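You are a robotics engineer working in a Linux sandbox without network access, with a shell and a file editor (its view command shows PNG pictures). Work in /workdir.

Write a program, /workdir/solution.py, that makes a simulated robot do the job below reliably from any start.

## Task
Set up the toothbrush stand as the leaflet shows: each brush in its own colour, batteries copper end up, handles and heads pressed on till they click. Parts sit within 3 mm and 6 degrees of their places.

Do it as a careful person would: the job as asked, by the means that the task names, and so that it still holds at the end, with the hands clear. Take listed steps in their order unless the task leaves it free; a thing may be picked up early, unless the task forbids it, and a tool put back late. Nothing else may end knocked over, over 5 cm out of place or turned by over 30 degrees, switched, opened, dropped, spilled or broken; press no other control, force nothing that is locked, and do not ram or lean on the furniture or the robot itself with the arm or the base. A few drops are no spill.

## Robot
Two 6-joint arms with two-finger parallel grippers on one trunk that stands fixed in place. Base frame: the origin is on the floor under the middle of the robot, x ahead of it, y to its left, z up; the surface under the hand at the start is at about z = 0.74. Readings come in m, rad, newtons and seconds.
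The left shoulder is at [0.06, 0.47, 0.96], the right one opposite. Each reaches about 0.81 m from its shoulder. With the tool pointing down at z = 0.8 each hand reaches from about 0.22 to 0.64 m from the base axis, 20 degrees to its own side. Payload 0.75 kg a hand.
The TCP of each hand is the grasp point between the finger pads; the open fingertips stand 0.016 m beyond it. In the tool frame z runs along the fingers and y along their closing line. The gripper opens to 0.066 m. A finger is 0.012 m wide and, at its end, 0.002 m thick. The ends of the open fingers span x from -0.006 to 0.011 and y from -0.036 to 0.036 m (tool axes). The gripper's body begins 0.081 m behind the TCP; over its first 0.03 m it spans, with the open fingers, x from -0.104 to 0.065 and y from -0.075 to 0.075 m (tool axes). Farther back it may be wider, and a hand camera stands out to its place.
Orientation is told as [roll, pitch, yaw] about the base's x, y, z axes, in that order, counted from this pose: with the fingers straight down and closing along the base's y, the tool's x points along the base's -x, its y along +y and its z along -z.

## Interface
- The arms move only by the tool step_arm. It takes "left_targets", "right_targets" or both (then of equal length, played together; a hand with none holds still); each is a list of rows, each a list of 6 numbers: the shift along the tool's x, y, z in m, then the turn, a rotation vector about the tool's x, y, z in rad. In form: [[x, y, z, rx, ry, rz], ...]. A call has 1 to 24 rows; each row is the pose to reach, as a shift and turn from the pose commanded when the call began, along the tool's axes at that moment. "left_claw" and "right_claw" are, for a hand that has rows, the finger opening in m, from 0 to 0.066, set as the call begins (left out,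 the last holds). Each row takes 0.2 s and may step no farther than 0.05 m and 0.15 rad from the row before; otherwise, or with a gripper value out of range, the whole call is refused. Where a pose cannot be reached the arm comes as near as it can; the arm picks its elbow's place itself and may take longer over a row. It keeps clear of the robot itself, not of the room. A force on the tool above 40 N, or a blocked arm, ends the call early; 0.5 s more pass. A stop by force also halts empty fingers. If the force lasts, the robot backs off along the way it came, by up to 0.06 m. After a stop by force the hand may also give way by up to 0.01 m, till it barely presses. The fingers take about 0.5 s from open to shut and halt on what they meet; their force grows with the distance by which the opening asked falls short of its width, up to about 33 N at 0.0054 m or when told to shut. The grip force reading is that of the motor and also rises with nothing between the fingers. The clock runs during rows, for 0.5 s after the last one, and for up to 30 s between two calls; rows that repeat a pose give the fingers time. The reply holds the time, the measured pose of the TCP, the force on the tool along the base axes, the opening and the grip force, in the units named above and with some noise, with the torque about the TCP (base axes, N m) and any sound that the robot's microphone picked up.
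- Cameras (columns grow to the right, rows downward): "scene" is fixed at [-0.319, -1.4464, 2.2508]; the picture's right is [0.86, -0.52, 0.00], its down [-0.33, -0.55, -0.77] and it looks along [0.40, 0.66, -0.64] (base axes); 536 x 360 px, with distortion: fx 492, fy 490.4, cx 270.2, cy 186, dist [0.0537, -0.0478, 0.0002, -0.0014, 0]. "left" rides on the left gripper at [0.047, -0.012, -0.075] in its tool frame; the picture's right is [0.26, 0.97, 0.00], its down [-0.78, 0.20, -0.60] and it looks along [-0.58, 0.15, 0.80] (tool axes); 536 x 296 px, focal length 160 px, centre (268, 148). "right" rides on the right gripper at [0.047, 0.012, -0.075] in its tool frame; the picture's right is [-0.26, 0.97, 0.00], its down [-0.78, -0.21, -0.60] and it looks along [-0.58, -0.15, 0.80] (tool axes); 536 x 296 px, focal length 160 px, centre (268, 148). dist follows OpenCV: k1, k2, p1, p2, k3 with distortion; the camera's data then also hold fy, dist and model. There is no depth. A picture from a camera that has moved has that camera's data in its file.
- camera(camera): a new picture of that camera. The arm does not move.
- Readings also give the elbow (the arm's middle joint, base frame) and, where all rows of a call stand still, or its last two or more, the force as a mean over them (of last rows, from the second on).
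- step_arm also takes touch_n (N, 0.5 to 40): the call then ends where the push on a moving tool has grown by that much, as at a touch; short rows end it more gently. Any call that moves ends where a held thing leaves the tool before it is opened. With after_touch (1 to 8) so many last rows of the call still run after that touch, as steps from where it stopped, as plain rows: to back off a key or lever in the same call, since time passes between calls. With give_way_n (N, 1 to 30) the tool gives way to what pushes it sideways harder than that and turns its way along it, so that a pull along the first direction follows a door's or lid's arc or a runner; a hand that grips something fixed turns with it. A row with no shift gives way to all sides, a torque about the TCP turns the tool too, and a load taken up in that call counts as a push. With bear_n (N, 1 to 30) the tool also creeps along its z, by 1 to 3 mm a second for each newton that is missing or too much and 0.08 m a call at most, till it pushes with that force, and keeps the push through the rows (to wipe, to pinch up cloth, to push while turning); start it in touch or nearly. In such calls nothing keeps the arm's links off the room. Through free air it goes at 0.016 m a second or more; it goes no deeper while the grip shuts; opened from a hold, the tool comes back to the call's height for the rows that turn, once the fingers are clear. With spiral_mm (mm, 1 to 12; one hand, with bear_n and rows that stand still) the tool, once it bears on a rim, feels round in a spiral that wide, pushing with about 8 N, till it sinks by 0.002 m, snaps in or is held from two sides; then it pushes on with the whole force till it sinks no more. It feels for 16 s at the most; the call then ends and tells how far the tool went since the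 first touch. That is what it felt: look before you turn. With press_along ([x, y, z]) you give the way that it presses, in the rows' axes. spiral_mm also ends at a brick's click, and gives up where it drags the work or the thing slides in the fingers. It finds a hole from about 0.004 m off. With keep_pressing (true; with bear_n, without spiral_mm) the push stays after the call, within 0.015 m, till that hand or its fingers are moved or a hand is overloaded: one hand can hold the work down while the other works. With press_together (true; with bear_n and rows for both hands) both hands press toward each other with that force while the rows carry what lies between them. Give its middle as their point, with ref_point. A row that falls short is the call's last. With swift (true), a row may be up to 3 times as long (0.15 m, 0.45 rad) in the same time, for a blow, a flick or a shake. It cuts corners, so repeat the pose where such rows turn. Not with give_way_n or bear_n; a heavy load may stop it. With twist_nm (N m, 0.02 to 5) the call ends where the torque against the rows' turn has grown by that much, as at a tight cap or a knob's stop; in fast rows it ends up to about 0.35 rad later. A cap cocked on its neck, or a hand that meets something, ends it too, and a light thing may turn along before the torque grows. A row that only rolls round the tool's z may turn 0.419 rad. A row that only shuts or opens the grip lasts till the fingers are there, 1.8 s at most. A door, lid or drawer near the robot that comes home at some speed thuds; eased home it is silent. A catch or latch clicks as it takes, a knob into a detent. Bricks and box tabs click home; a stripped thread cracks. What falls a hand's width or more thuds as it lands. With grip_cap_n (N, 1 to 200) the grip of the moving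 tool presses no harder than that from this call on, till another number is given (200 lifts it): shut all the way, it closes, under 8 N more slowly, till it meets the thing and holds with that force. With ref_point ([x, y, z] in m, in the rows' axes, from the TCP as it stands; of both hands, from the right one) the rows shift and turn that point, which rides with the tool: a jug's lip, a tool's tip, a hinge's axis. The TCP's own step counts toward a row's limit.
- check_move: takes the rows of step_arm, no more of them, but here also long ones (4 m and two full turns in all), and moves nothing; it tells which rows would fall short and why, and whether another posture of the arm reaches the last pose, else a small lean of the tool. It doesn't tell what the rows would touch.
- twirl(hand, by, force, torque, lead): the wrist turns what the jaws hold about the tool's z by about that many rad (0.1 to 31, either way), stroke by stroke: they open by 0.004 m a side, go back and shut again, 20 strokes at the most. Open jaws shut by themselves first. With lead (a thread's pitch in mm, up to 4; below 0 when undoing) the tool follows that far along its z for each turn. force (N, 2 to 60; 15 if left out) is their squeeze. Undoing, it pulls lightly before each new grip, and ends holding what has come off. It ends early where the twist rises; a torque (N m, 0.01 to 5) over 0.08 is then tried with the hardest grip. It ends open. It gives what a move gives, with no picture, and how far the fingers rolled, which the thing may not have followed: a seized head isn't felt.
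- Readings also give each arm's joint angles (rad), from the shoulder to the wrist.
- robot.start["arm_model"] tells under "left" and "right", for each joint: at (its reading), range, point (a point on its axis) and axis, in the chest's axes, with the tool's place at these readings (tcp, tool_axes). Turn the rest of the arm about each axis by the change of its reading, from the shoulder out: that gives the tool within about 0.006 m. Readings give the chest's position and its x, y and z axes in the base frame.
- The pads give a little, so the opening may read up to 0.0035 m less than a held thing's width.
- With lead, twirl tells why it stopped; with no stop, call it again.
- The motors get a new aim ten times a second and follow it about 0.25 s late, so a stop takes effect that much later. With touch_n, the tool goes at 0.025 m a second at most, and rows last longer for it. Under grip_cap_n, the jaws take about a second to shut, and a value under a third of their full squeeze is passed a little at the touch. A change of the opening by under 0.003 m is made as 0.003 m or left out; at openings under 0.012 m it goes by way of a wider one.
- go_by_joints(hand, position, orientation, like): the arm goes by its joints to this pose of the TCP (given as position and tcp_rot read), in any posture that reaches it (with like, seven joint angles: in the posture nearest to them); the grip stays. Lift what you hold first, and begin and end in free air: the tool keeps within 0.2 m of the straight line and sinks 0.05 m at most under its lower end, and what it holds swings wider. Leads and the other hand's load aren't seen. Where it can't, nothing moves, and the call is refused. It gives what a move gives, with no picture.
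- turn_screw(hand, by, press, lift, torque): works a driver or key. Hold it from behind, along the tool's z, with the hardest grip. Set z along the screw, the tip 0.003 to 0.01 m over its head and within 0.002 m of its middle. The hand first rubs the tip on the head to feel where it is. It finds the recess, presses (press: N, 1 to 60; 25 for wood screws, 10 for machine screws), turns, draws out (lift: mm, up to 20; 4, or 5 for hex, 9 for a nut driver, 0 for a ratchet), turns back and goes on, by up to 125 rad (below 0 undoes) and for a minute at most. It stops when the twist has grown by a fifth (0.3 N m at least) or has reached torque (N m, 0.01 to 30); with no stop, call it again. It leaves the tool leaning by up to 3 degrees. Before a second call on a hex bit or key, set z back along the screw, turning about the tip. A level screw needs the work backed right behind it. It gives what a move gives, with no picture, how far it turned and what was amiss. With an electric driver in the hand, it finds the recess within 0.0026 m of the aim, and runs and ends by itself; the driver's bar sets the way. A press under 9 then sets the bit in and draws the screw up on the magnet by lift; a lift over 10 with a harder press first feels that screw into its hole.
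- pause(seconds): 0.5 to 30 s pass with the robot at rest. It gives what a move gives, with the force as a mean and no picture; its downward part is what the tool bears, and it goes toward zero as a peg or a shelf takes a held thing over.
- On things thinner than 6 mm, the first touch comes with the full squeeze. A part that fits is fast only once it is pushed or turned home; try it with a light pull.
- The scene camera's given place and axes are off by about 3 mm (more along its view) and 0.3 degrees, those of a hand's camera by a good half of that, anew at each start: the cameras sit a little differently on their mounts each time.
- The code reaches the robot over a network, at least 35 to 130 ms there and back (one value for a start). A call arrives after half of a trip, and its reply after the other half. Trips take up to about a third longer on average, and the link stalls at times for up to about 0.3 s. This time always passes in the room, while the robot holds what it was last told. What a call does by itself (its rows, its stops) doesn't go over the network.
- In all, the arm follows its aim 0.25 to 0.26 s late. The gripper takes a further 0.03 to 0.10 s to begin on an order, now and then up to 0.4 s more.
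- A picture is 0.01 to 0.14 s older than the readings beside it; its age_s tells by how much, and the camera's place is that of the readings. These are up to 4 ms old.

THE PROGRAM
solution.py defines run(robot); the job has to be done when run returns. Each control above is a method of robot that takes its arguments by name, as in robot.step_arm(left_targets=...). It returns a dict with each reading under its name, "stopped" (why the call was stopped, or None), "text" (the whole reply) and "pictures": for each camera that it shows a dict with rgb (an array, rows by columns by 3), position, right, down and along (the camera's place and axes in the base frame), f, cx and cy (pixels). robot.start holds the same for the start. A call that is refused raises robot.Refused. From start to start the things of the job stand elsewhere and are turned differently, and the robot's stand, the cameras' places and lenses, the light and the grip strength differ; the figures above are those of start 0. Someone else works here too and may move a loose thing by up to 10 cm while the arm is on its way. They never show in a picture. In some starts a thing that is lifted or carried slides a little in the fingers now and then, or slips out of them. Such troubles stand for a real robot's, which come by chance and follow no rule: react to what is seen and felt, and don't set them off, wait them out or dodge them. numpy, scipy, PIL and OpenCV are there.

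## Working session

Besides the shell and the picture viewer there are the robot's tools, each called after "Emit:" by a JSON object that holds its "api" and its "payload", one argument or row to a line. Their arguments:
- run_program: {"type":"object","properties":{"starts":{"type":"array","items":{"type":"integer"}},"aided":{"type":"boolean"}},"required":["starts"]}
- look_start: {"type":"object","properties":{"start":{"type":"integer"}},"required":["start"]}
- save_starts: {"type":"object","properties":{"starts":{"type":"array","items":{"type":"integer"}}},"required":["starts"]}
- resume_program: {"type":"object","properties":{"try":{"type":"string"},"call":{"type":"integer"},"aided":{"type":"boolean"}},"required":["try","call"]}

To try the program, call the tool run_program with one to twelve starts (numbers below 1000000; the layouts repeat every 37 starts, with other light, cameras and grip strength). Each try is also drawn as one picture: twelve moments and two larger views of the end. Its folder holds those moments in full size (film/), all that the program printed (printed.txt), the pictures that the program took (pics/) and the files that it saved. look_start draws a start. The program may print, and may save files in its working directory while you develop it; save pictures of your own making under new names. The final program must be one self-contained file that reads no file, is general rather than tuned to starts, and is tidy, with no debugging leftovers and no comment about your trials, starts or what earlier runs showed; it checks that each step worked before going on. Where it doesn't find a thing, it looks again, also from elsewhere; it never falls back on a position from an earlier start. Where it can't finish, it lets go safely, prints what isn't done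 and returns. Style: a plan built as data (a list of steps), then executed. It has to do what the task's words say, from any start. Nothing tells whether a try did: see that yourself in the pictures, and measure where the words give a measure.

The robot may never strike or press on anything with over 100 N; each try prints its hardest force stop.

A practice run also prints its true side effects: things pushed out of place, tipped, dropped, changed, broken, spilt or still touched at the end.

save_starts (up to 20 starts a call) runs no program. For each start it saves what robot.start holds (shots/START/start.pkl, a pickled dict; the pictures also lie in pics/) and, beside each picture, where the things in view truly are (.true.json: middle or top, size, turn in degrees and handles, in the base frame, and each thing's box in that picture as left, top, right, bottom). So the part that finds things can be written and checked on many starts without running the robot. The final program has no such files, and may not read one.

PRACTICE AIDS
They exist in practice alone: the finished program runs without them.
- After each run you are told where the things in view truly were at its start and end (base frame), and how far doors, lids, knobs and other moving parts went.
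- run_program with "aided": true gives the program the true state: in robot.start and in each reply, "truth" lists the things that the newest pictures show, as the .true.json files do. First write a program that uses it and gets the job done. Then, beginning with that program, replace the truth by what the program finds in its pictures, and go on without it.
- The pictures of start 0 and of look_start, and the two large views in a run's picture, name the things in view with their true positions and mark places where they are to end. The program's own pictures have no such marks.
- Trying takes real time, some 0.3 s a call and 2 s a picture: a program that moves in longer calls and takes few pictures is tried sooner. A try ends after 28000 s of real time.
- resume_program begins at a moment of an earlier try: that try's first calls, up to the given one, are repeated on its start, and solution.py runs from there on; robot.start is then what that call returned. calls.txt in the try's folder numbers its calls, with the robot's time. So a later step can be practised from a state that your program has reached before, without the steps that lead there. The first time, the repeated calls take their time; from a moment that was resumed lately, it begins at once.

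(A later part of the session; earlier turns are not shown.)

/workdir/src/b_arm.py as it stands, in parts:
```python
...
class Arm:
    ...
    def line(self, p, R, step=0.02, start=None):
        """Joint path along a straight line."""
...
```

```bash
cd /workdir && cat vis0.py && cat c4.py && cat tr.py kin0.py
```

```text
exec(open('/workdir/src/a_head.py').read())
ANG=np.linspace(0,2*np.pi,40,endpoint=False)
class Lathe:
    def __init__(s,colour,profile,at=(0,0,0)):
        s.colour=colour; s.prof=np.array(profile,float)*MM; s.at=np.array(at,float)*MM
    def outline(s,eye,step):
        e=eye-s.at; D=np.hypot(e[0],e[1]); a0=np.arctan2(e[1],e[0])
        P=np.vstack([[0,s.prof[0,1]],s.prof,[0,s.prof[-1,1]]])
        d=np.diff(P,axis=0); L=np.linalg.norm(d,axis=1); n=np.c_[d[:,1],-d[:,0]]/np.maximum(L,1e-9)[:,None]
        X=[];N=[]
        for i in range(1,len(d)-1):
            if abs(n[i,0])<1e-3: continue
            c=(P[i,0]+n[i,1]/n[i,0]*(P[i,1]-e[2]))/D
            if abs(c)>=1: continue
            k=max(1,int(round(L[i]/step))); q=P[i]+d[i]*((np.arange(k)+.5)/k)[:,None]
            for a in (a0+np.arccos(c),a0-np.arccos(c)):
                u=np.array([np.cos(a),np.sin(a),0])
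                X.append(q[:,:1]*u+q[:,1:]*UP); N.append(np.tile(n[i,0]*u+n[i,1]*UP,(k,1)))
        for i in range(1,len(P)-1):
            if n[i-1,0]*n[i,1]-n[i-1,1]*n[i,0]<=0: continue
            r,z=P[i]; k=max(8,int(2*np.pi*r/step)); a=a0+(np.arange(k)+.5)*2*np.pi/k
            u=np.c_[np.cos(a),np.sin(a),np.zeros(k)]; x=r*u+z*UP; v=e-x; vr=(v*u).sum(1)
            f0=n[i-1,0]*vr+n[i-1,1]*v[:,2]; f1=n[i,0]*vr+n[i,1]*v[:,2]; ok=f0*f1<0
            m=np.abs(f1[ok,None])*n[i-1]+np.abs(f0[ok,None])*n[i]
            X.append(x[ok]); N.append(unit(m[:,:1]*u[ok]+m[:,1:]*UP))
        return np.vstack(X)+s.at,np.vstack(N)
    def hulls(s):
        c=np.c_[np.cos(ANG),np.sin(ANG),0*ANG]
        R=[s.at+r*c+z*UP for r,z in s.prof]
        return [np.vstack(R[i:i+2]) for i in range(len(R)-1)]
class Block:
    "convex stack of rectangles (half x, half y, z)"
    def __init__(s,colour,levels,at=(0,0,0)):
        s.colour=colour; s.at=np.array(at,float)*MM
        sg=np.array([[1,1],[-1,1],[-1,-1],[1,-1]])
        s.V=np.vstack([np.c_[sg*[a,b],[z]*4] for a,b,z in levels])*MM+s.at
    def outline(s,eye,step):
        w=unit(s.V.mean(0)-eye); u=unit(np.cross(w,[0.3,0.5,0.8])); v=np.cross(w,u); d=s.V-eye
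        idx=cv2.convexHull((np.c_[d@u,d@v]/(d@w)[:,None]*1e3).astype('f4'),returnPoints=False)[:,0]
        X=[];N=[]
        for i,j in zip(idx,np.roll(idx,1)):
            k=max(1,int(norm(s.V[i]-s.V[j])/step)); t=((np.arange(k)+.5)/k)[:,None]
            n=unit(np.cross(d[i],d[j])); n*=-np.sign(n@w)
            X.append(s.V[i]*t+s.V[j]*(1-t)); N.append(np.tile(n,(k,1)))
        X,N=np.vstack(X),np.vstack(N); ok=(X[:,2]>s.V[0,2]+1e-4)|(s.colour!='grey')
        return X[ok],N[ok]
    def hulls(s): return [s.V]
class Body:
    def __init__(s,pieces,p,R=None,sig=(0,0,0,0,0,0)):
        s.pieces=pieces; s.p=np.array(p,float); s.R=np.eye(3) if R is None else R; s.loosen(sig)
    def loosen(s,sig): s.p0=s.p.copy(); s.R0=s.R.copy(); s.sig=np.maximum(np.array(sig,float),1e-7)
HUES={'blue':(210,25,.45),'pink':(340,20,.4),'green':(125,35,.4),'yellow':(48,10,.72),'orange':(25,10,.75),'purple':(275,22,.35),'teal':(172,14,.45),'copper':(32,12,.4)}
def ramp(x,w): return np.clip(x/w*.5+.5,0,1)
class View(Body):
    def __init__(s,pic,gain=(1,1,1),sig=(.01,.01,.01,.07,.07,.07)):
        R=Rotation.from_matrix(np.array([pic['right'],pic['down'],pic['along']]).T).as_matrix()
        Body.__init__(s,[],pic['position'],R,sig); s.pic=pic
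        s.rgb=pic['rgb'].astype('f4')/255*np.array(gain,'f4'); s.hsv=cv2.cvtColor(s.rgb,cv2.COLOR_RGB2HSV); s.maps={}
        s.f=np.array([pic['f'],pic.get('fy',pic['f'])]); s.c=np.array([pic['cx'],pic['cy']])-.5; s.dist=pic.get('dist')
    def project(s,X):
        d=(X-s.p)@s.R; z=np.maximum(d[...,2:],1e-3); q=d[...,:2]/z
        if s.dist is not None:
            r=np.minimum((q*q).sum(-1,keepdims=True),1.0); q=q*(1+s.dist[0]*r+s.dist[1]*r*r)
        return q*s.f+s.c
    def like(s,c):
        if c not in s.maps:
            h,sa,v=s.hsv.transpose(2,0,1)
            if c=='grey': m=ramp(.3-sa,.1)
            elif c=='dark': m=ramp(.2-v,.08)
            else:
                h0,w,s0=HUES[c]; m=ramp(w-np.abs((h-h0+180)%360-180),4)*ramp(sa-s0,.1)*ramp(v-.1,.04)
            s.maps[c]=m.astype('f4')
        return s.maps[c]
def sample(im,uv):
    uv=uv.astype('f4'); return cv2.remap(im,uv[...,0],uv[...,1],cv2.INTER_LINEAR,borderMode=cv2.BORDER_REPLICATE)
def contours(v,bodies,px=1.5):
    H,W=v.rgb.shape[:2]; items=[]
    for b in bodies:
        for pc in b.pieces:
            c=b.p+b.R@pc.at; items.append((1e3 if pc.colour=='grey' else norm((c-v.p)[:2]),b,pc))
    items.sort(key=lambda t:-t[0]); ids=np.full((H,W),-1,np.int16)
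    items=[t for t in items if ((t[1].p+t[1].R@t[2].at-v.p)@v.R[:,2])>0.02]
    for k,(_,b,pc) in enumerate(items):
        for h in pc.hulls():
            cv2.fillConvexPoly(ids,cv2.convexHull((np.clip(v.project(b.p+h@b.R.T),-2e3,2e3)*16).astype('i4')),k,shift=4)
    out=[]; cols=np.array([t[2].colour for t in items]+[''])
    for k,(_,b,pc) in enumerate(items):
        X,N=pc.outline((v.p-b.p)@b.R,px*norm(b.p+b.R@pc.at-v.p)/v.f[0]*(2 if pc.colour=='grey' else 1)); Xw=b.p+X@b.R.T
        uv=v.project(Xw); n=unit((N@b.R.T@v.R)[:,:2])
        ok=(uv>3).all(1)&(uv[:,0]<W-4)&(uv[:,1]<H-4); X,uv,n=X[ok],uv[ok],n[ok]
        g=lambda t:ids[tuple(np.rint(uv+t*n).astype(int).T[::-1])]
        o,i=g(2),g(-1)
        ok=(o<k)&(cols[o]!=pc.colour)&((i<=k)|(cols[i]==pc.colour))
        if ok.any(): out.append((b,pc,X[ok],uv[ok],n[ok]))
    return out
MIX=np.eye(3)-0.98/3
def edges(v,colour,uv,n,reach):
    t=np.arange(-reach-4,reach+4.01,.5); pts=uv[:,None]+t[:,None]*n[:,None]
    P=sample(v.like(colour),pts); S=np.cumsum(P,1)
    j=np.arange(8,len(t)-8); sc=((S[:,j-1]-S[:,j-6])-(S[:,j+5]-S[:,j]))/5
    k=j[np.argmax(sc-0.15*np.abs(t[j])/reach,1)]; r=np.arange(len(uv)); good=sc[r,k-8]
    if reach>3: return t[k],good>.3
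    C=sample(v.rgb,pts); w=(C[r,k-4]-C[r,k+4])@(np.eye(3) if colour=='dark' else MIX); sig=np.einsum('ntc,nc->nt',C,unit(w+1e-9))
    g=cv2.GaussianBlur(-np.gradient(sig,axis=1),(5,1),1.0)
    win=k[:,None]+np.arange(-3,4); m=k-3+np.argmax(g[r[:,None],win],1)
    a,b,c=g[r,m-1],g[r,m],g[r,m+1]; off=.5*(a-c)/np.minimum(a-2*b+c,-1e-9)
    return t[m]+.5*off,(good>.3)&(np.abs(off)<=.6)&(b>.008)
def measure(v,bodies,reach):
    M=[]
    for b,pc,X,uv,n in contours(v,bodies):
        d,ok=edges(v,pc.colour,uv,n,reach); M.append((v,b,pc,X[ok],(uv+d[:,None]*n)[ok],n[ok],len(X)))
    return M
def resid(m):
    v,b,pc,X,uv,n,_=m; return ((uv-v.project(b.p+X@b.R.T))*n).sum(1)
def fit(views,bodies,reaches=(8,8,5,3,2,2)):
    al=views+bodies; ix={id(a):slice(6*i,6*i+6) for i,a in enumerate(al)}
    for reach in reaches:
        M=[m for v in views for m in measure(v,bodies,reach)]
        for it in range(4):
            w0=np.concatenate([1/a.sig**2 for a in al]); H=np.diag(w0); g=w0*np.concatenate([np.r_[a.p0-a.p,turn_of(a.R0@a.R.T)] for a in al])
            for m in M:
                v,b,pc,X,uv,n,_=m
                if not len(X): continue
                r=resid(m); x=X@b.R.T; d=(b.p+x-v.p); dc=d@v.R
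                G=np.c_[n,-(n*dc[:,:2]).sum(1)/dc[:,2]]*v.f[0]/dc[:,2:]@v.R.T
                J=np.c_[G,np.cross(x,G),-G,-np.cross(d,G)]; s=0.25*reach*(2 if it==0 else 1)
                w=1/(1+(r/s)**2)**2/(0.8**2)*(0.3 if pc.colour=='grey' else 1); i=np.r_[ix[id(b)],ix[id(v)]]
                H[np.ix_(i,i)]+=J.T@(J*w[:,None]); g[i]+=J.T@(w*r)
            dx=np.linalg.solve(H,g)
            for a in al: e=dx[ix[id(a)]]; a.p=a.p+e[:3]; a.R=turn(e[3:])@a.R
    return M
def coarse(v,bodies,span=7):
    cs=contours(v,bodies,3); best=(-1e9,None); R=v.R
    cs=[c for c in cs if c[1].colour!='grey']
    for rng,st in ((span,1.),(1,.5)):
        g=np.arange(-rng,rng+.01,st)*DEG; W=np.stack(np.meshgrid(g,g,g[::2]),-1).reshape(-1,3); Rs=Rotation.from_rotvec(W).as_matrix(); sc=0
        for b,pc,X,uv,n in cs:
            d=np.einsum('ni,kij->knj',(b.p+X@b.R.T-v.p)@R,Rs); q=d[...,:2]/d[...,2:]*v.f+v.c
            P=cv2.GaussianBlur(v.like(pc.colour),(0,0),1.5); sc=sc+(sample(P,q-2*n)-sample(P,q+3*n)).sum(1)
        R=R@Rs[np.argmax(sc)]
    v.R=R
def draw(v,bodies,k=4,M=None):
    im=cv2.resize(v.pic['rgb'][...,::-1],None,fx=k,fy=k,interpolation=cv2.INTER_CUBIC)
    for b,pc,X,uv,n in contours(v,bodies,1):
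        for q in uv: cv2.circle(im,tuple(np.rint((q+.5)*k-.5).astype(int)),0,(255,255,255),-1)
    for m in M or []:
        if m[0] is v:
            for q in m[4]: cv2.circle(im,tuple(np.rint((q+.5)*k-.5).astype(int)),1,(0,0,255),-1)
    return im[::-1,::-1]
from bundle import *
import pickle,types
from scipy.optimize import least_squares
exec(open('src/b_arm.py').read())
def stand():
    r,z0,z1,w,sp=15.8,17,31,-38,65
    return [Lathe(c,[(r,z0),(r,z1)],(w,sp*k,0)) for c,k in (('blue',1.5),('pink',.5),('green',-.5),('yellow',-1.5))]+[Block('grey',[(68,135,5),(68,135,14),(65,132,17)])]
def campose(a,q,pic,err):
    p0,R0,_=a.forward(q); p1,R1,_=a.forward(q+err[:6]); Rc=Rotation.from_matrix(np.array([pic['right'],pic['down'],pic['along']]).T).as_matrix()
    return p1+R1@((pic['position']-p0)@R0+err[6:9]), R1@turn(err[9:])@R0.T@Rc
st,log,D=pickle.load(open('runs/010_start0/log.pkl','rb'))
rb=types.SimpleNamespace(start=st); A={h:Arm(rb,h) for h in ('left','right')}
S=Body(stand(),[0.559,0.062,0.74],spin(-17*DEG)); G={'left':(.97,1,1.03),'right':(.95,1,1.06)}
for h,a in A.items():
    E=[e for e in log if e['h']==h and e['tag']=='stand']; V=[]
    for e in E:
        v=View(e['pic'],G[h]); coarse(v,[S]); M=fit([v],[S]); V.append(v); print(h,sum(len(m[3]) for m in M),np.median(np.abs(np.concatenate([resid(m) for m in M]))).round(2))
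    def res(x):
        o=[]
        for e,v in zip(E,V):
            p,R=campose(a,e['q'],e['pic'],x); o.append(np.r_[(p-v.p)*1e3,np.degrees(turn_of(R@v.R.T))*3])
        return np.r_[np.ravel(o),x[:6]/.05,x[6:9]/.002,x[9:]/.004]
    s=least_squares(res,np.zeros(12)); a.errors=s.x; print(np.degrees(s.x[:6]).round(1),(s.x[6:9]*1e3).round(1),np.abs(s.fun).max())
def views(h,tag='tray'):
    V=[]
    for e in log:
        if e['h']==h and e['tag']==tag:
            v=View(e['pic'],G[h]); v.p,v.R=campose(A[h],e['q'],e['pic'],A[h].errors); v.loosen([.0015]*3+[.008]*3); V.append(v)
    return V
def side(v,p,k=6,w=30,h=130):
    d=(p-v.p)*[1,1,0]; r=np.cross(unit(d),UP); s=np.arange(-w,w,1/k)*MM; z=np.arange(h,-10,-1/k)*MM
    im=sample(v.pic['rgb'],v.project(p+s[None,:,None]*r+z[:,None,None]*UP))[...,::-1].copy()
    for a in range(0,h,10): cv2.line(im,(0,(h-a)*k),(10,(h-a)*k),(0,255,255)); cv2.putText(im,str(a),(12,(h-a)*k+4),0,.4,(0,255,255))
    for a in range(-w+5,w,5): cv2.line(im,((w+a)*k,0),((w+a)*k,8+8*(a%10==0)),(0,255,255))
    return im
sg=(.002,.002,0,0,0,0); Z=.748
VL=views('left'); VR=views('right')
def left(x):
    return [[Lathe(c,[(x[0],0),(x[1],x[2]),(x[3],x[2]),(x[3],x[4])])] for c in ('green','blue','yellow','pink')]+[[Lathe('orange',[(x[5],0),(x[6],x[7])])],[Lathe('purple',[(x[8],0),(x[8],x[9])]),Lathe('purple',[(x[8],0),(x[8],x[10])],(0,0,x[11]-x[10]))]]+[[Lathe('copper',[(x[12],x[13]),(x[12],x[14])])]]*4
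xl=np.array([12.5,12.5,33,10.5,43,23,28,81,15,12,12,85,7,33,49.])
BL=[Body(pc,[*p,Z],None,sg) for pc,p in zip(left(xl),[(.616,.282),(.619,.346),(.621,.41),(.624,.474),(.732,.428),(.728,.313),(.526,.285),(.529,.349),(.531,.413),(.534,.477)])]
for v in VL: coarse(v,BL,2)
fit(VL,BL); xl=bundle(VL,BL,left,xl,[2,2,3,2,1,2,1,1,1,3,3,1,1,3,1],verbose=False); print(xl.round(2).tolist())
def right(x):
    return [[Lathe(c,[(x[0],0),(x[1],18),(x[2],36),(x[3],54),(x[4],72),(x[5],x[6])])] for c in ('green','blue','yellow','pink')]+[[Lathe(c,[(x[7],0),(x[8],8),(x[9],16),(x[10],26),(x[11],36),(x[12],46),(x[13],55)]),Block(c,[(x[14],x[15],x[16]),(x[14],x[15],x[17])],(x[18],0,0))] for c in ('yellow','green','pink','blue')]+[[Lathe('teal',[(x[19],10),(x[20],x[21])]),Block('teal',[(x[22],x[23],x[24]),(x[25],x[23],x[26])])]]
xr=np.array([12,12.5,12.5,12.3,11,8,89,6.5,6.8,6.5,5,3.5,3,3,2.5,5.5,56,75,0,12,14,42,2,21,117,1,125.])
BR=[Body(pc,[*p,Z],None,sg) for pc,p in zip(right(xr),[(.535,-.184-.064*i) for i in range(4)]+[(.43,-.184-.064*i) for i in range(4)]+[(.64,-.28)])]
for v in VR: coarse(v,BR,2)
fit(VR,BR); xr=bundle(VR,BR,right,xr,[2]*18+[2,2,2,5,1,1,3,0,1],verbose=False); print(xr.round(2).tolist())
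print([((b.p-b.p0)[:2]*1e3).round(1).tolist() for b in BL+BR])
for v in VL+VR: print(((v.p-v.p0)*1e3).round(1),np.degrees(turn_of(v.R@v.R0.T)).round(1),end='; ')
ims=[side(VL[0],BL[4].p,5,32),side(VL[0],BL[5].p,5,20),side(VL[3],BL[1].p,5,20),side(VL[7],BL[6].p,5,20),side(VR[0],BR[8].p,5,25),side(VR[1],BR[8].p,5,25),side(VR[3],BR[2].p,5,20),side(VR[5],BR[3].p,5,20)]
a=np.hstack(ims)
ims=[side(VR[i],BR[j].p,8,20,85) for i,j in ((9,6),(6,6),(6,7),(7,5),(10,6))]; b=np.hstack(ims)
W=max(a.shape[1],b.shape[1]); cv2.imwrite('v/a.png',np.vstack([np.pad(i,((0,0),(0,W-i.shape[1]),(0,0))) for i in (a,b)]))
GV=views('right','grip'); ims=[]
for v,e in zip(GV,log[-2:]):
    p,R,_=A['left'].forward(e['other']+A['left'].errors[:6]); r=R[:,0] if not ims else R[:,1]; k=3
    s=np.arange(-120,120,1/k)*MM; z=np.arange(-220,30,1/k)*MM
    im=(sample(v.pic['rgb'],v.project(p+s[None,:,None]*r+z[:,None,None]*R[:,2]))[...,::-1]/255.)**.55*255; im=im.astype('u1').copy()
    for a in range(-220,30,20): cv2.line(im,(0,(220+a)*k),(720,(220+a)*k),(0,155,155)); cv2.putText(im,str(a),(12,(220+a)*k+4),0,.4,(0,255,255))
    for a in range(-100,120,20): cv2.line(im,((120+a)*k,0),((120+a)*k,750),(0,155,155)); cv2.putText(im,str(a),((120+a)*k,12),0,.4,(0,255,255))
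    ims.append(im)
cv2.imwrite('v/b.png',np.hstack(ims))
import json,pickle,numpy as np
def things(s):
    T={}
    for c in ['scene','left','right']:
        for t in json.load(open(f'shots/{s}/pics/000_{c}.true.json'))['things']:
            T[(t['name'],tuple(t['centre']))]=t
    return list(T.values())
if __name__=='__main__':
  for s in range(37):
    T=things(s); st=pickle.load(open(f'shots/{s}/start.pkl','rb'))
    g=lambda n:[t for t in T if n in t['name']]
    f=lambda n:' '.join('%.3f %.3f %.3f %4d'%(*t['centre'],t['yaw']) for t in g(n)[:1])
    print(s,len(T),'stand',f('stand'),'| bk',f('beaker'),'| tube',f('tube'),'|',np.round(st['left_position'],2),np.round(st['right_position'],2),np.round(st['pictures']['scene']['position'],2),st['pictures']['scene']['f'],st['pictures']['left']['f'])
  print({(t['name'],tuple(t['size'])) for s in range(37) for t in things(s)})
import numpy as np
from scipy.spatial.transform import Rotation as Rot
R0=np.diag([-1.,1,-1])
def rpy2R(r): return Rot.from_euler('xyz',r).as_matrix()@R0
def rv(w): return Rot.from_rotvec(w).as_matrix()
def lg(R): return Rot.from_matrix(R).as_rotvec()
J6=[0,1,3,4,5,6]
class Kin:
    def __init__(s,start,h):
        m=start['arm_model'][h]
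        s.q0=np.array(m['at'])[J6]; s.pt=np.array(m['point'])[J6]+[0,0,0.96]; s.ax=np.array(m['axis'])[J6]
        s.ax/=np.linalg.norm(s.ax,axis=1)[:,None]
        s.p0=np.array(m['tcp'])+[0,0,0.96]; s.R0=Rot.from_matrix(np.array(m['tool_axes']).T).as_matrix()
    def fk(s,q):
        R=np.eye(3);t=np.zeros(3);A=[];P=[]
        for i in range(6):
            A.append(R@s.ax[i]);P.append(R@s.pt[i]+t)
            Ri=rv(s.ax[i]*(q[i]-s.q0[i])); t=t+R@(s.pt[i]-Ri@s.pt[i]); R=R@Ri
        p=R@s.p0+t; A=np.array(A)
        return p,R@s.R0,np.vstack([np.cross(A,p-np.array(P)).T,A.T])
    def ik(s,p,R,q):
        q=np.array(q,float)
        for _ in range(30):
            p1,R1,J=s.fk(q); e=np.r_[p-p1,lg(R@R1.T)]
            if np.abs(e).max()<1e-6: break
            q+=np.linalg.solve(J.T@J+1e-7*np.eye(6),J.T@e)
        return q
```

View /workdir/start0/pics/000_scene.png

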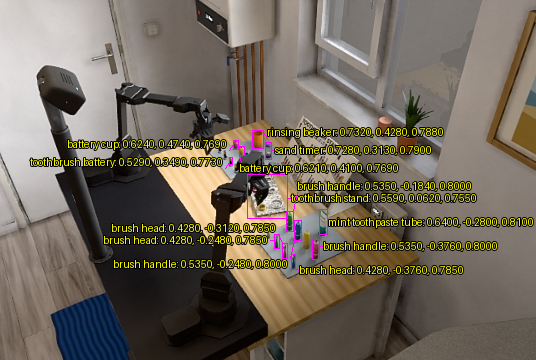

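```bash
cd /workdir && python3 tr.py | cut -c1-170; ls runs runs/010_start0 runs/010_start0/pics | head -60; python3 -c "
import json
for t in json.load(open('shots/0/pics/000_scene.true.json'))['things']: print(t)
"
```

```text
0 16 stand 0.559 0.062 0.755 -107 | bk 0.732 0.428 0.788  -92 | tube 0.640 -0.280 0.810  -90 | [0.32 0.15 1.05] [ 0.4  -0.13  0.96] [-0.32 -1.45  2.25] 492.0 159.7
1 16 stand 0.607 0.042 0.755  -89 | bk 0.721 0.491 0.788  -70 | tube 0.637 -0.272 0.810  -89 | [0.43 0.25 0.98] [ 0.33 -0.13  0.98] [0.25 0.26 1.81] 454.7 159.7
2 16 stand 0.536 0.069 0.755  -78 | bk 0.727 0.429 0.788  -98 | tube 0.640 -0.280 0.810  -90 | [0.38 0.17 0.99] [ 0.34 -0.09  1.  ] [ 0.26 -0.15  1.79] 443.2 159.7
3 16 stand 0.587 0.050 0.755  -80 | bk 0.761 0.426 0.788 -100 | tube 0.640 -0.280 0.810  -90 | [0.32 0.15 1.01] [ 0.28 -0.07  1.08] [ 0.29 -0.04  1.81] 436.2 159.7
4 16 stand 0.562 0.061 0.755  -80 | bk 0.763 0.471 0.788  -89 | tube 0.640 -0.280 0.810  -90 | [0.42 0.26 0.98] [ 0.34 -0.09  1.01] [-0.45 -1.32  2.3 ] 492.0 159.7
5 16 stand 0.574 0.048 0.755  -95 | bk 0.756 0.445 0.788  -89 | tube 0.640 -0.280 0.810  -90 | [0.3  0.74 1.  ] [ 0.34 -0.08  1.01] [0.06 0.79 1.66] 322.0 159.7
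6 16 stand 0.559 0.034 0.755  -86 | bk 0.716 0.496 0.788  -69 | tube 0.640 -0.280 0.810  -90 | [0.27 0.11 1.08] [ 0.33 -0.12  0.98] [ 0.14 -0.61  1.97] 467.0 159.7
7 16 stand 0.593 0.044 0.755  -99 | bk 0.713 0.490 0.788  -71 | tube 0.640 -0.280 0.810  -90 | [0.37 0.2  1.04] [ 0.28 -0.09  1.06] [-0.08  1.04  2.18] 492.0 159.7
8 16 stand 0.552 0.026 0.755  -87 | bk 0.761 0.446 0.788  -85 | tube 0.632 -0.263 0.810  -89 | [0.31 0.74 1.06] [ 0.33 -0.13  1.03] [ 0.06 -0.12  2.23] 492.0 159.7
9 16 stand 0.577 0.004 0.755  -90 | bk 0.701 0.447 0.788  -91 | tube 0.631 -0.287 0.810  -92 | [0.37 0.2  1.01] [ 0.33 -0.14  1.06] [0.27 0.05 1.82] 492.0 159.7
10 16 stand 0.543 0.013 0.755  -79 | bk 0.745 0.470 0.788  -78 | tube 0.640 -0.280 0.810  -90 | [0.36 0.21 1.06] [ 0.27 -0.11  1.06] [0.18 0.18 1.8 ] 487.5 159.7
11 16 stand 0.554 0.038 0.755  -99 | bk 0.733 0.418 0.788  -95 | tube 0.640 -0.280 0.810  -90 | [0.39 0.21 1.  ] [ 0.39 -0.15  0.95] [ 0.28 -0.13  1.79] 461.4 159.7
12 16 stand 0.578 0.054 0.755 -100 | bk 0.710 0.467 0.788  -89 | tube 0.640 -0.280 0.810  -90 | [0.4  0.27 0.98] [ 0.34 -0.1   1.  ] [ 0.24 -0.14  1.79] 410.5 159.7
13 16 stand 0.591 0.046 0.755 -104 | bk 0.737 0.475 0.788  -85 | tube 0.640 -0.280 0.810  -90 | [0.32 0.15 1.01] [ 0.28 -0.09  1.07] [ 0.28 -0.01  1.83] 492.0 159.7
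14 16 stand 0.587 0.053 0.755 -104 | bk 0.703 0.424 0.788  -87 | tube 0.640 -0.280 0.810  -90 | [0.36 0.22 1.02] [ 0.38 -0.16  0.99] [0.26 0.23 1.78] 449.1 159.7
15 16 stand 0.549 0.032 0.755  -96 | bk 0.756 0.465 0.788  -81 | tube 0.640 -0.280 0.810  -90 | [0.31 0.74 1.07] [ 0.28 -0.07  0.95] [ 0.09 -0.61  1.52] 396.3 159.7
16 16 stand 0.585 0.020 0.755  -96 | bk 0.712 0.451 0.788  -81 | tube 0.640 -0.280 0.810  -90 | [0.26 0.13 1.08] [ 0.34 -0.09  1.  ] [ 0.22 -0.09  1.8 ] 492.0 159.7
17 16 stand 0.538 0.050 0.755  -73 | bk 0.703 0.472 0.788  -80 | tube 0.640 -0.280 0.810  -90 | [0.32 0.15 1.01] [ 0.35 -0.07  1.02] [ 0.26 -0.12  1.81] 392.0 159.7
18 16 stand 0.550 0.041 0.755 -104 | bk 0.714 0.448 0.788  -84 | tube 0.640 -0.280 0.810  -90 | [0.33 0.14 1.06] [ 0.33 -0.12  1.04] [0.12 0.7  1.45] 418.0 159.7
19 16 stand 0.601 0.030 0.755  -88 | bk 0.703 0.461 0.788  -87 | tube 0.640 -0.280 0.810  -90 | [0.33 0.14 1.03] [ 0.34 -0.08  1.01] [ 0.1  -0.11  2.12] 492.0 159.7
20 16 stand 0.555 0.054 0.755  -83 | bk 0.712 0.497 0.788  -75 | tube 0.631 -0.271 0.810  -91 | [0.37 0.19 1.02] [ 0.28 -0.07  1.04] [-0.02 -0.61  1.88] 492.0 159.7
21 16 stand 0.584 0.054 0.755  -95 | bk 0.745 0.454 0.788  -87 | tube 0.630 -0.277 0.810  -93 | [0.32 0.16 1.05] [ 0.34 -0.11  1.05] [0.29 0.01 1.82] 492.0 159.7
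22 16 stand 0.534 0.068 0.755  -94 | bk 0.739 0.479 0.788  -80 | tube 0.640 -0.280 0.810  -90 | [0.37 0.25 1.04] [ 0.28 -0.06  1.05] [0.24 0.01 1.82] 492.0 159.7
23 16 stand 0.567 0.042 0.755  -75 | bk 0.705 0.456 0.788  -89 | tube 0.640 -0.280 0.810  -90 | [0.41 0.23 1.  ] [ 0.33 -0.13  1.06] [ 0.29 -0.71  1.39] 365.1 159.7
24 16 stand 0.554 0.043 0.755  -73 | bk 0.741 0.451 0.788  -93 | tube 0.626 -0.281 0.810  -92 | [0.32 0.14 1.04] [ 0.33 -0.14  1.04] [ 0.09 -0.18  2.11] 492.0 159.7
25 16 stand 0.573 0.066 0.755  -84 | bk 0.694 0.482 0.788  -81 | tube 0.633 -0.253 0.810  -89 | [0.34 0.24 1.08] [ 0.34 -0.1   1.03] [ 0.25 -0.15  1.79] 427.3 159.7
26 16 stand 0.578 0.016 0.755  -94 | bk 0.706 0.438 0.788  -85 | tube 0.640 -0.280 0.810  -90 | [0.32 0.15 1.03] [ 0.28 -0.09  1.08] [ 0.14 -0.62  1.44] 386.0 159.7
27 16 stand 0.545 0.081 0.755  -89 | bk 0.707 0.463 0.788  -84 | tube 0.640 -0.280 0.810  -90 | [0.32 0.15 1.03] [ 0.34 -0.1   0.99] [ 0.1  -0.07  2.13] 492.0 159.7
28 16 stand 0.554 0.027 0.755 -110 | bk 0.755 0.468 0.788  -88 | tube 0.633 -0.283 0.810  -93 | [0.39 0.26 1.  ] [ 0.28 -0.07  1.05] [ 0.29 -0.47  1.65] 331.6 159.7
29 16 stand 0.537 0.042 0.755  -79 | bk 0.766 0.444 0.788  -97 | tube 0.636 -0.276 0.810  -92 | [0.37 0.2  1.01] [ 0.28 -0.08  1.07] [0.27 0.   1.81] 491.5 159.7
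30 16 stand 0.556 0.030 0.755  -72 | bk 0.749 0.481 0.788  -83 | tube 0.635 -0.274 0.810  -90 | [0.32 0.15 1.03] [ 0.28 -0.07  1.07] [0.14 0.11 2.16] 492.0 159.7
31 16 stand 0.602 0.023 0.755  -98 | bk 0.742 0.464 0.788  -84 | tube 0.640 -0.280 0.810  -90 | [0.31 0.74 1.05] [ 0.38 -0.16  0.98] [0.16 0.31 1.93] 492.0 159.7
32 16 stand 0.586 0.066 0.755 -104 | bk 0.716 0.504 0.788  -69 | tube 0.635 -0.275 0.810  -91 | [0.31 0.17 1.05] [ 0.34 -0.08  1.02] [ 0.21 -0.39  1.68] 346.7 159.7
33 16 stand 0.597 0.026 0.755 -102 | bk 0.736 0.470 0.788  -75 | tube 0.633 -0.282 0.810  -92 | [0.39 0.24 1.05] [ 0.27 -0.1   1.06] [ 0.26 -0.07  1.82] 447.6 159.7
34 16 stand 0.579 0.029 0.755 -101 | bk 0.751 0.441 0.788  -91 | tube 0.640 -0.280 0.810  -90 | [0.37 0.19 1.01] [ 0.33 -0.13  1.05] [ 0.15 -0.22  2.11] 492.0 159.7
35 16 stand 0.574 0.047 0.755  -83 | bk 0.740 0.442 0.788  -84 | tube 0.640 -0.280 0.810  -90 | [0.32 0.15 1.04] [ 0.27 -0.11  1.07] [ 0.1  -0.56  1.48] 387.6 159.7
36 16 stand 0.569 0.054 0.755 -112 | bk 0.708 0.467 0.788  -78 | tube 0.633 -0.252 0.810  -89 | [0.36 0.21 1.05] [ 0.33 -0.12  1.02] [ 0.24 -0.39  1.68] 354.9 159.7
{('toothbrush battery', (0.014, 0.014, 0.05)), ('brush handle', (0.025, 0.025, 0.104)), ('mint toothpaste tube', (0.042, 0.028, 0.125)), ('rinsing beaker', (0.056, 0.056,
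runs:
002_start1
004_start0
005_start9
006_start9
007_start9
008_start1
008_start13
008_start20
008_start27
008_start28
008_start8
009_start0
010_start0

runs/010_start0:
calls.txt
film
film.png
log.pkl
pics
printed.txt
solution.py

runs/010_start0/pics:
000_left.json
000_left.png
000_right.json
000_right.png
000_scene.json
000_scene.png
005_left.json
005_left.png
007_left.json
007_left.png
009_left.json
009_left.png
012_left.json
012_left.png
014_left.json
014_left.png
018_left.json
018_left.png
020_left.json
020_left.png
022_left.json
022_left.png
025_left.json
025_left.png
027_left.json
027_left.png
030_left.json
030_left.png
032_left.json
032_left.png
034_left.json
034_left.png
037_left.json
037_left.png
041_right.json
{'name': 'toothbrush stand', 'centre': [0.559, 0.062, 0.755], 'size': [0.27, 0.136, 0.031], 'yaw': -107.0, 'tilt': 0, 'foot_top_z': [0.74, 0.771], 'box': [247, 174, 287, 218]}
{'name': 'sand timer', 'centre': [0.728, 0.313, 0.79], 'size': [0.03, 0.03, 0.085], 'yaw': -92.0, 'tilt': 0, 'foot_top_z': [0.748, 0.833], 'box': [265, 142, 271, 159]}
{'name': 'mint toothpaste tube', 'centre': [0.64, -0.28, 0.81], 'size': [0.042, 0.028, 0.125], 'yaw': -90.0, 'tilt': 0, 'foot_top_z': [0.748, 0.873], 'box': [319, 209, 327, 234]}
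{'name': 'rinsing beaker', 'centre': [0.732, 0.428, 0.788], 'size': [0.056, 0.056, 0.081], 'yaw': -92.0, 'tilt': 0, 'foot_top_z': [0.748, 0.829], 'box': [252, 130, 263, 148]}
{'name': 'battery cup', 'centre': [0.619, 0.346, 0.769], 'size': [0.025, 0.025, 0.043], 'yaw': -92.0, 'tilt': 0, 'foot_top_z': [0.748, 0.791]}
{'name': 'battery cup', 'centre': [0.624, 0.474, 0.769], 'size': [0.025, 0.025, 0.043], 'yaw': -92.0, 'tilt': 0, 'foot_top_z': [0.748, 0.791], 'box': [233, 140, 238, 149]}
{'name': 'battery cup', 'centre': [0.616, 0.282, 0.769], 'size': [0.025, 0.025, 0.043], 'yaw': -92.0, 'tilt': 0, 'foot_top_z': [0.748, 0.791]}
{'name': 'toothbrush battery', 'centre': [0.529, 0.349, 0.773], 'size': [0.014, 0.014, 0.05], 'yaw': -92.0, 'tilt': 0, 'foot_top_z': [0.748, 0.798], 'box': [229, 157, 232, 164]}
{'name': 'battery cup', 'centre': [0.621, 0.41, 0.769], 'size': [0.025, 0.025, 0.043], 'yaw': -92.0, 'tilt': 0, 'foot_top_z': [0.748, 0.791], 'box': [239, 146, 244, 155]}
{'name': 'toothbrush battery', 'centre': [0.526, 0.285, 0.773], 'size': [0.014, 0.014, 0.05], 'yaw': -92.0, 'tilt': 0, 'foot_top_z': [0.748, 0.798]}
{'name': 'brush handle', 'centre': [0.535, -0.248, 0.8], 'size': [0.025, 0.025, 0.104], 'yaw': -90.0, 'tilt': 0, 'foot_top_z': [0.748, 0.852], 'box': [294, 220, 301, 240]}
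{'name': 'brush head', 'centre': [0.428, -0.376, 0.785], 'size': [0.014, 0.018, 0.075], 'yaw': -90.0, 'tilt': 0, 'foot_top_z': [0.748, 0.823], 'box': [291, 254, 295, 269]}
{'name': 'brush handle', 'centre': [0.535, -0.376, 0.8], 'size': [0.025, 0.025, 0.104], 'yaw': -90.0, 'tilt': 0, 'foot_top_z': [0.748, 0.852], 'box': [312, 239, 319, 259]}
{'name': 'brush head', 'centre': [0.428, -0.312, 0.785], 'size': [0.014, 0.018, 0.075], 'yaw': -90.0, 'tilt': 0, 'foot_top_z': [0.748, 0.823], 'box': [282, 243, 287, 258]}
{'name': 'brush handle', 'centre': [0.535, -0.184, 0.8], 'size': [0.025, 0.025, 0.104], 'yaw': -90.0, 'tilt': 0, 'foot_top_z': [0.748, 0.852], 'box': [286, 211, 293, 231]}
{'name': 'brush head', 'centre': [0.428, -0.248, 0.785], 'size': [0.014, 0.018, 0.075], 'yaw': -90.0, 'tilt': 0, 'foot_top_z': [0.748, 0.823], 'box': [274, 234, 279, 248]}
```

```bash
cd /workdir && cat > mont.py <<'EOF'
import sys,cv2,numpy as np
def mont(ims,cols=2,k=1.0,out='v/a.png'):
    ims=[cv2.resize(i,None,fx=k,fy=k,interpolation=cv2.INTER_CUBIC) if k!=1 else i for i in ims]
    H=max(i.shape[0] for i in ims);W=max(i.shape[1] for i in ims)
    ims=[np.pad(i,((0,H-i.shape[0]),(0,W-i.shape[1]),(0,0))) for i in ims]
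    while len(ims)%cols: ims.append(np.zeros_like(ims[0]))
    cv2.imwrite(out,np.vstack([np.hstack(ims[i:i+cols]) for i in range(0,len(ims),cols)]))
if __name__=='__main__':
    mont([cv2.imread(f)[::-1,::-1] if 'scene' not in f and 'film' not in f else cv2.imread(f) for f in sys.argv[3:]],int(sys.argv[1]),float(sys.argv[2]))
EOF
P=runs/010_start0/pics; ls $P | grep png | tr '\n' ' '; python3 mont.py 2 1.6 $P/007_left.png $P/014_left.png $P/018_left.png $P/025_left.png $P/032_left.png $P/041_right.png
```

```text
000_left.png 000_right.png 000_scene.png 005_left.png 007_left.png 009_left.png 012_left.png 014_left.png 018_left.png 020_left.png 022_left.png 025_left.png 027_left.png 030_left.png 032_left.png 034_left.png 037_left.png 041_right.png 043_right.png 045_right.png 048_right.png 050_right.png 054_right.png 056_right.png 060_right.png 062_right.png 065_right.png 067_right.png 069_right.png 072_right.png 074_right.png 076_right.png 079_right.png 085_right.png 090_right.png 
```

View /workdir/v/a.png

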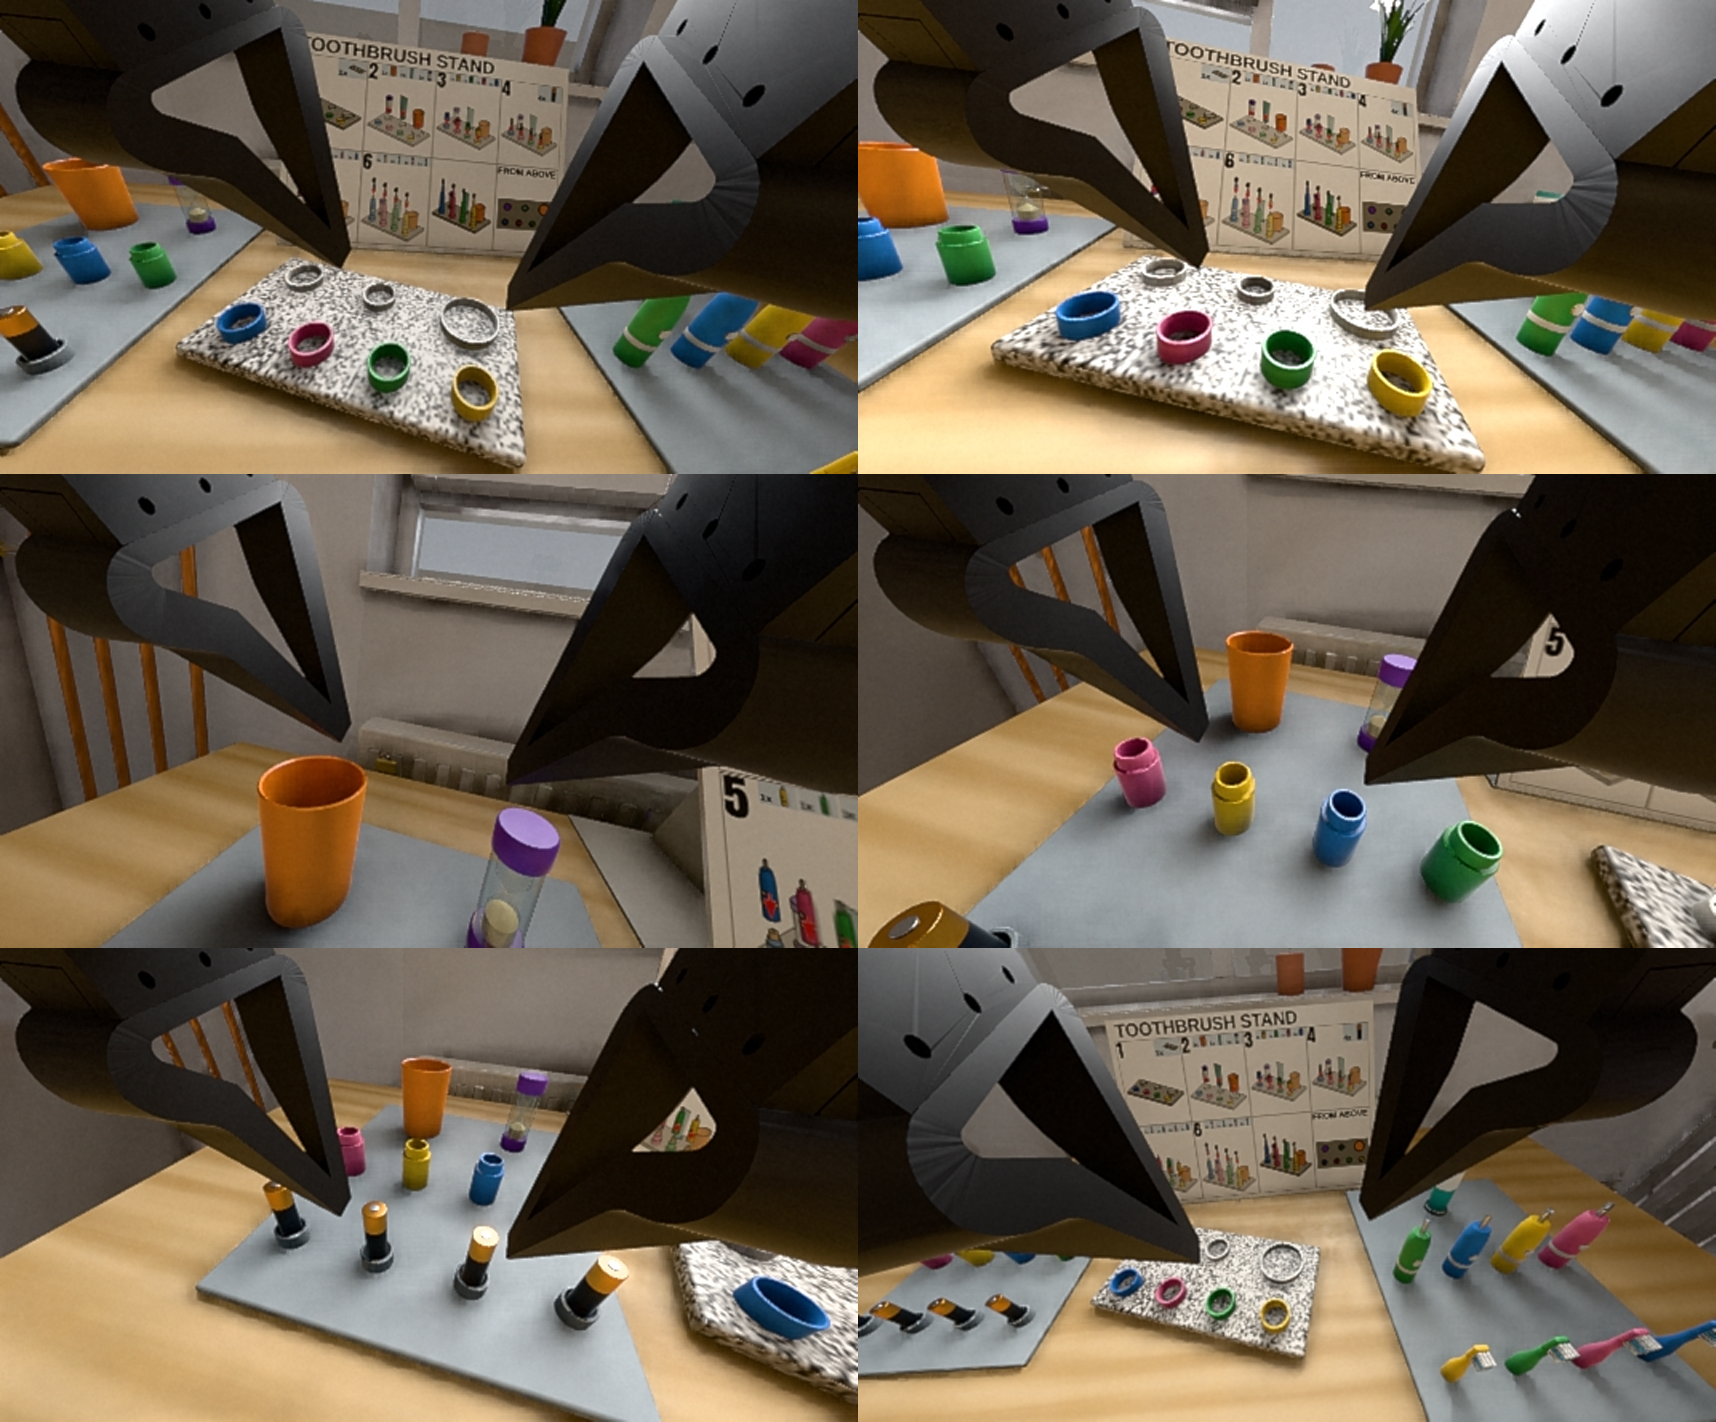

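```bash
cd /workdir && cat > d1.py <<'EOF'
import pickle,numpy as np,cv2
st,log,D=pickle.load(open('runs/010_start0/log.pkl','rb'))
C=np.array([d[0] for d in D])*1e3; Q=np.array([d[1] for d in D])*1e3; T=np.array([d[2] for d in D])
print(np.diff(T)[:10].round(2), Q[0].round(0))
im=np.full((1000,1500,3),255,np.uint8)
for j in range(6):
    ox,oy=250+500*(j%3),250+500*(j//3)
    e0=C[1:,j]-Q[:-1,j]; dq=Q[1:,j]-Q[:-1,j]; e1=C[1:,j]-Q[1:,j]
    s=230/np.abs(e0).max()
    cv2.line(im,(ox-240,oy),(ox+240,oy),(0,0,0));cv2.line(im,(ox,oy-240),(ox,oy+240),(0,0,0))
    for a,b in zip(e0,e1): cv2.circle(im,(int(ox+a*s),int(oy-b*s*2)),2,(255,0,0),-1)
    for a,b in zip(e0,dq): cv2.circle(im,(int(ox+a*s),int(oy-b*s)),2,(0,0,255),-1)
    cv2.putText(im,'j%d max %.1f'%(j,np.abs(e0).max()),(ox-240,oy-220),0,.6,(0,0,0))
cv2.imwrite('v/a.png',im)
for j in (0,1,2,4):
    print(j); print(' '.join('%.1f>%.1f'%(C[k,j]-Q[k-1,j],Q[k,j]-Q[k-1,j]) for k in range(1,60)))
EOF
python3 d1.py
```

```text
[1.  0.9 1.  1.  1.  1.  0.9 1.  1.  1. ] [1159.  482. 1566. -286.  907.  917.]
0
6.5>2.8 1.2>0.1 1.1>-0.2 2.6>0.6 6.5>3.7 2.8>0.3 2.5>0.1 2.3>0.2 2.1>0.3 1.8>-0.2 2.1>0.1 1.6>0.5 1.5>0.6 0.3>0.3 -0.6>-0.3 -0.3>-0.1 -0.2>-0.4 0.2>0.5 -1.2>0.0 0.8>-0.5 0.2>0.0 0.7>-0.1 0.8>0.8 0.6>-0.4 1.0>0.8 0.2>0.5 -0.3>0.3 -2.1>-0.3 -0.2>0.2 -0.4>-0.3 -0.1>-0.0 -0.9>0.4 -1.3>0.1 -0.8>-0.1 -1.4>-1.3 -0.1>-0.1 -0.4>-0.2 -0.3>-0.0 -1.2>-0.0 -5.2>-1.3 -5.5>-0.2 -8.0>-2.2 -5.9>-1.6 -3.4>0.0 -3.2>-0.2 -3.0>-0.2 -7.9>-5.9 -2.3>-1.4 -4.5>-0.3 -4.9>-1.6 -2.6>-0.5 -2.8>-0.3 -2.4>-1.2 -1.3>-0.5 -0.1>0.5 -1.2>-0.0 -0.5>0.1 -1.0>-0.3 -1.0>0.5
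1
11.8>0.4 8.3>0.1 8.1>0.3 14.3>2.1 16.6>2.5 14.1>-0.2 11.5>0.7 -7.2>0.3 -5.8>-0.5 -40.0>-8.8 -31.2>-0.4 -28.3>-0.7 -27.6>-1.0 -23.8>-0.8 -25.3>0.1 -25.4>-1.4 -28.1>-0.1 -34.4>-5.6 -28.8>0.0 -47.2>-19.4 -27.8>-0.3 -28.6>-0.6 -28.1>-1.3 -28.6>-2.0 -21.3>-0.8 -23.3>-0.1 -23.2>-0.3 -16.1>-0.4 -30.5>-1.0 -27.4>-1.0 -28.4>-0.9 -16.7>-0.4 10.5>0.4 10.1>0.1 10.0>-0.1 18.8>7.0 13.6>0.1 16.1>2.8 13.4>0.2 5.8>0.2 6.9>0.3 -1.7>-0.3 -1.4>0.1 -9.8>0.1 -9.9>-0.1 -24.0>-0.5 -23.5>-0.4 -36.9>-6.6 -30.2>-2.2 -28.1>-2.2 -25.9>-0.2 -25.7>-0.7 -25.1>-0.2 -24.9>-0.9 3.9>-0.4 4.3>-0.4 4.6>0.3 6.5>-0.2 22.4>9.0
2
1.2>-0.5 8.8>0.9 13.8>8.1 6.9>0.5 6.4>1.9 4.8>1.8 3.0>0.2 2.8>0.5 2.3>1.0 4.0>-0.9 4.9>-1.1 1.7>-0.4 2.1>-0.4 2.5>0.3 -6.8>-1.7 -1.8>0.6 -2.3>-0.6 -1.7>-0.1 -0.2>-1.5 1.4>0.5 2.1>-0.1 2.3>0.2 2.1>0.1 0.4>0.3 10.6>3.7 7.0>1.6 5.4>0.5 14.4>9.7 4.7>0.2 4.5>0.6 2.7>-0.4 4.3>1.2 3.2>-0.4 3.0>0.5 2.5>-0.0 0.3>-0.2 0.5>0.7 2.6>-0.1 2.7>0.1 -0.3>-0.2 -0.3>-0.4 0.4>-0.4 3.6>0.1 3.5>1.8 1.7>-0.5 2.2>0.3 1.9>-0.6 2.5>-0.1 -3.6>-0.4 -3.1>0.5 2.6>-0.7 3.3>0.6 2.7>-0.2 2.7>-0.2 2.9>2.1 0.7>1.3 -0.6>-0.1 -0.5>0.5 -1.0>-1.1
4
-3.4>0.9 -11.2>-1.4 -9.8>-10.5 0.8>2.2 -2.6>0.3 -3.0>-1.7 -1.3>-0.7 -1.3>-0.2 -0.7>-1.1 0.4>7.1 -4.7>1.5 -5.8>3.0 -8.0>-0.4 -7.6>-3.2 -4.5>-4.2 -0.7>-4.7 4.0>4.9 -0.9>1.5 -10.1>1.5 -11.6>-11.2 -0.4>0.4 -0.4>1.0 9.6>9.4 0.2>-1.1 -0.3>-2.5 4.0>0.3 4.9>-0.0 7.3>3.4 3.3>2.8 -1.4>-1.0 -2.3>5.5 -8.3>-8.2 0.6>5.0 -7.4>-0.7 -7.3>-5.7 -3.1>-2.0 -0.2>-2.8 6.8>8.2 -2.3>-0.2 -3.4>1.9 -6.0>0.1 -7.8>-0.4 -7.4>-3.0 -4.4>-7.0 1.2>3.1 -1.9>-0.6 -1.3>0.6 -1.2>2.5 -3.7>-0.6 0.9>-1.6 2.0>0.9 -0.1>-0.0 0.2>0.7 -1.2>0.8 -6.9>-9.4 2.5>-0.8 3.3>0.3 4.4>2.9 2.0>0.3
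```

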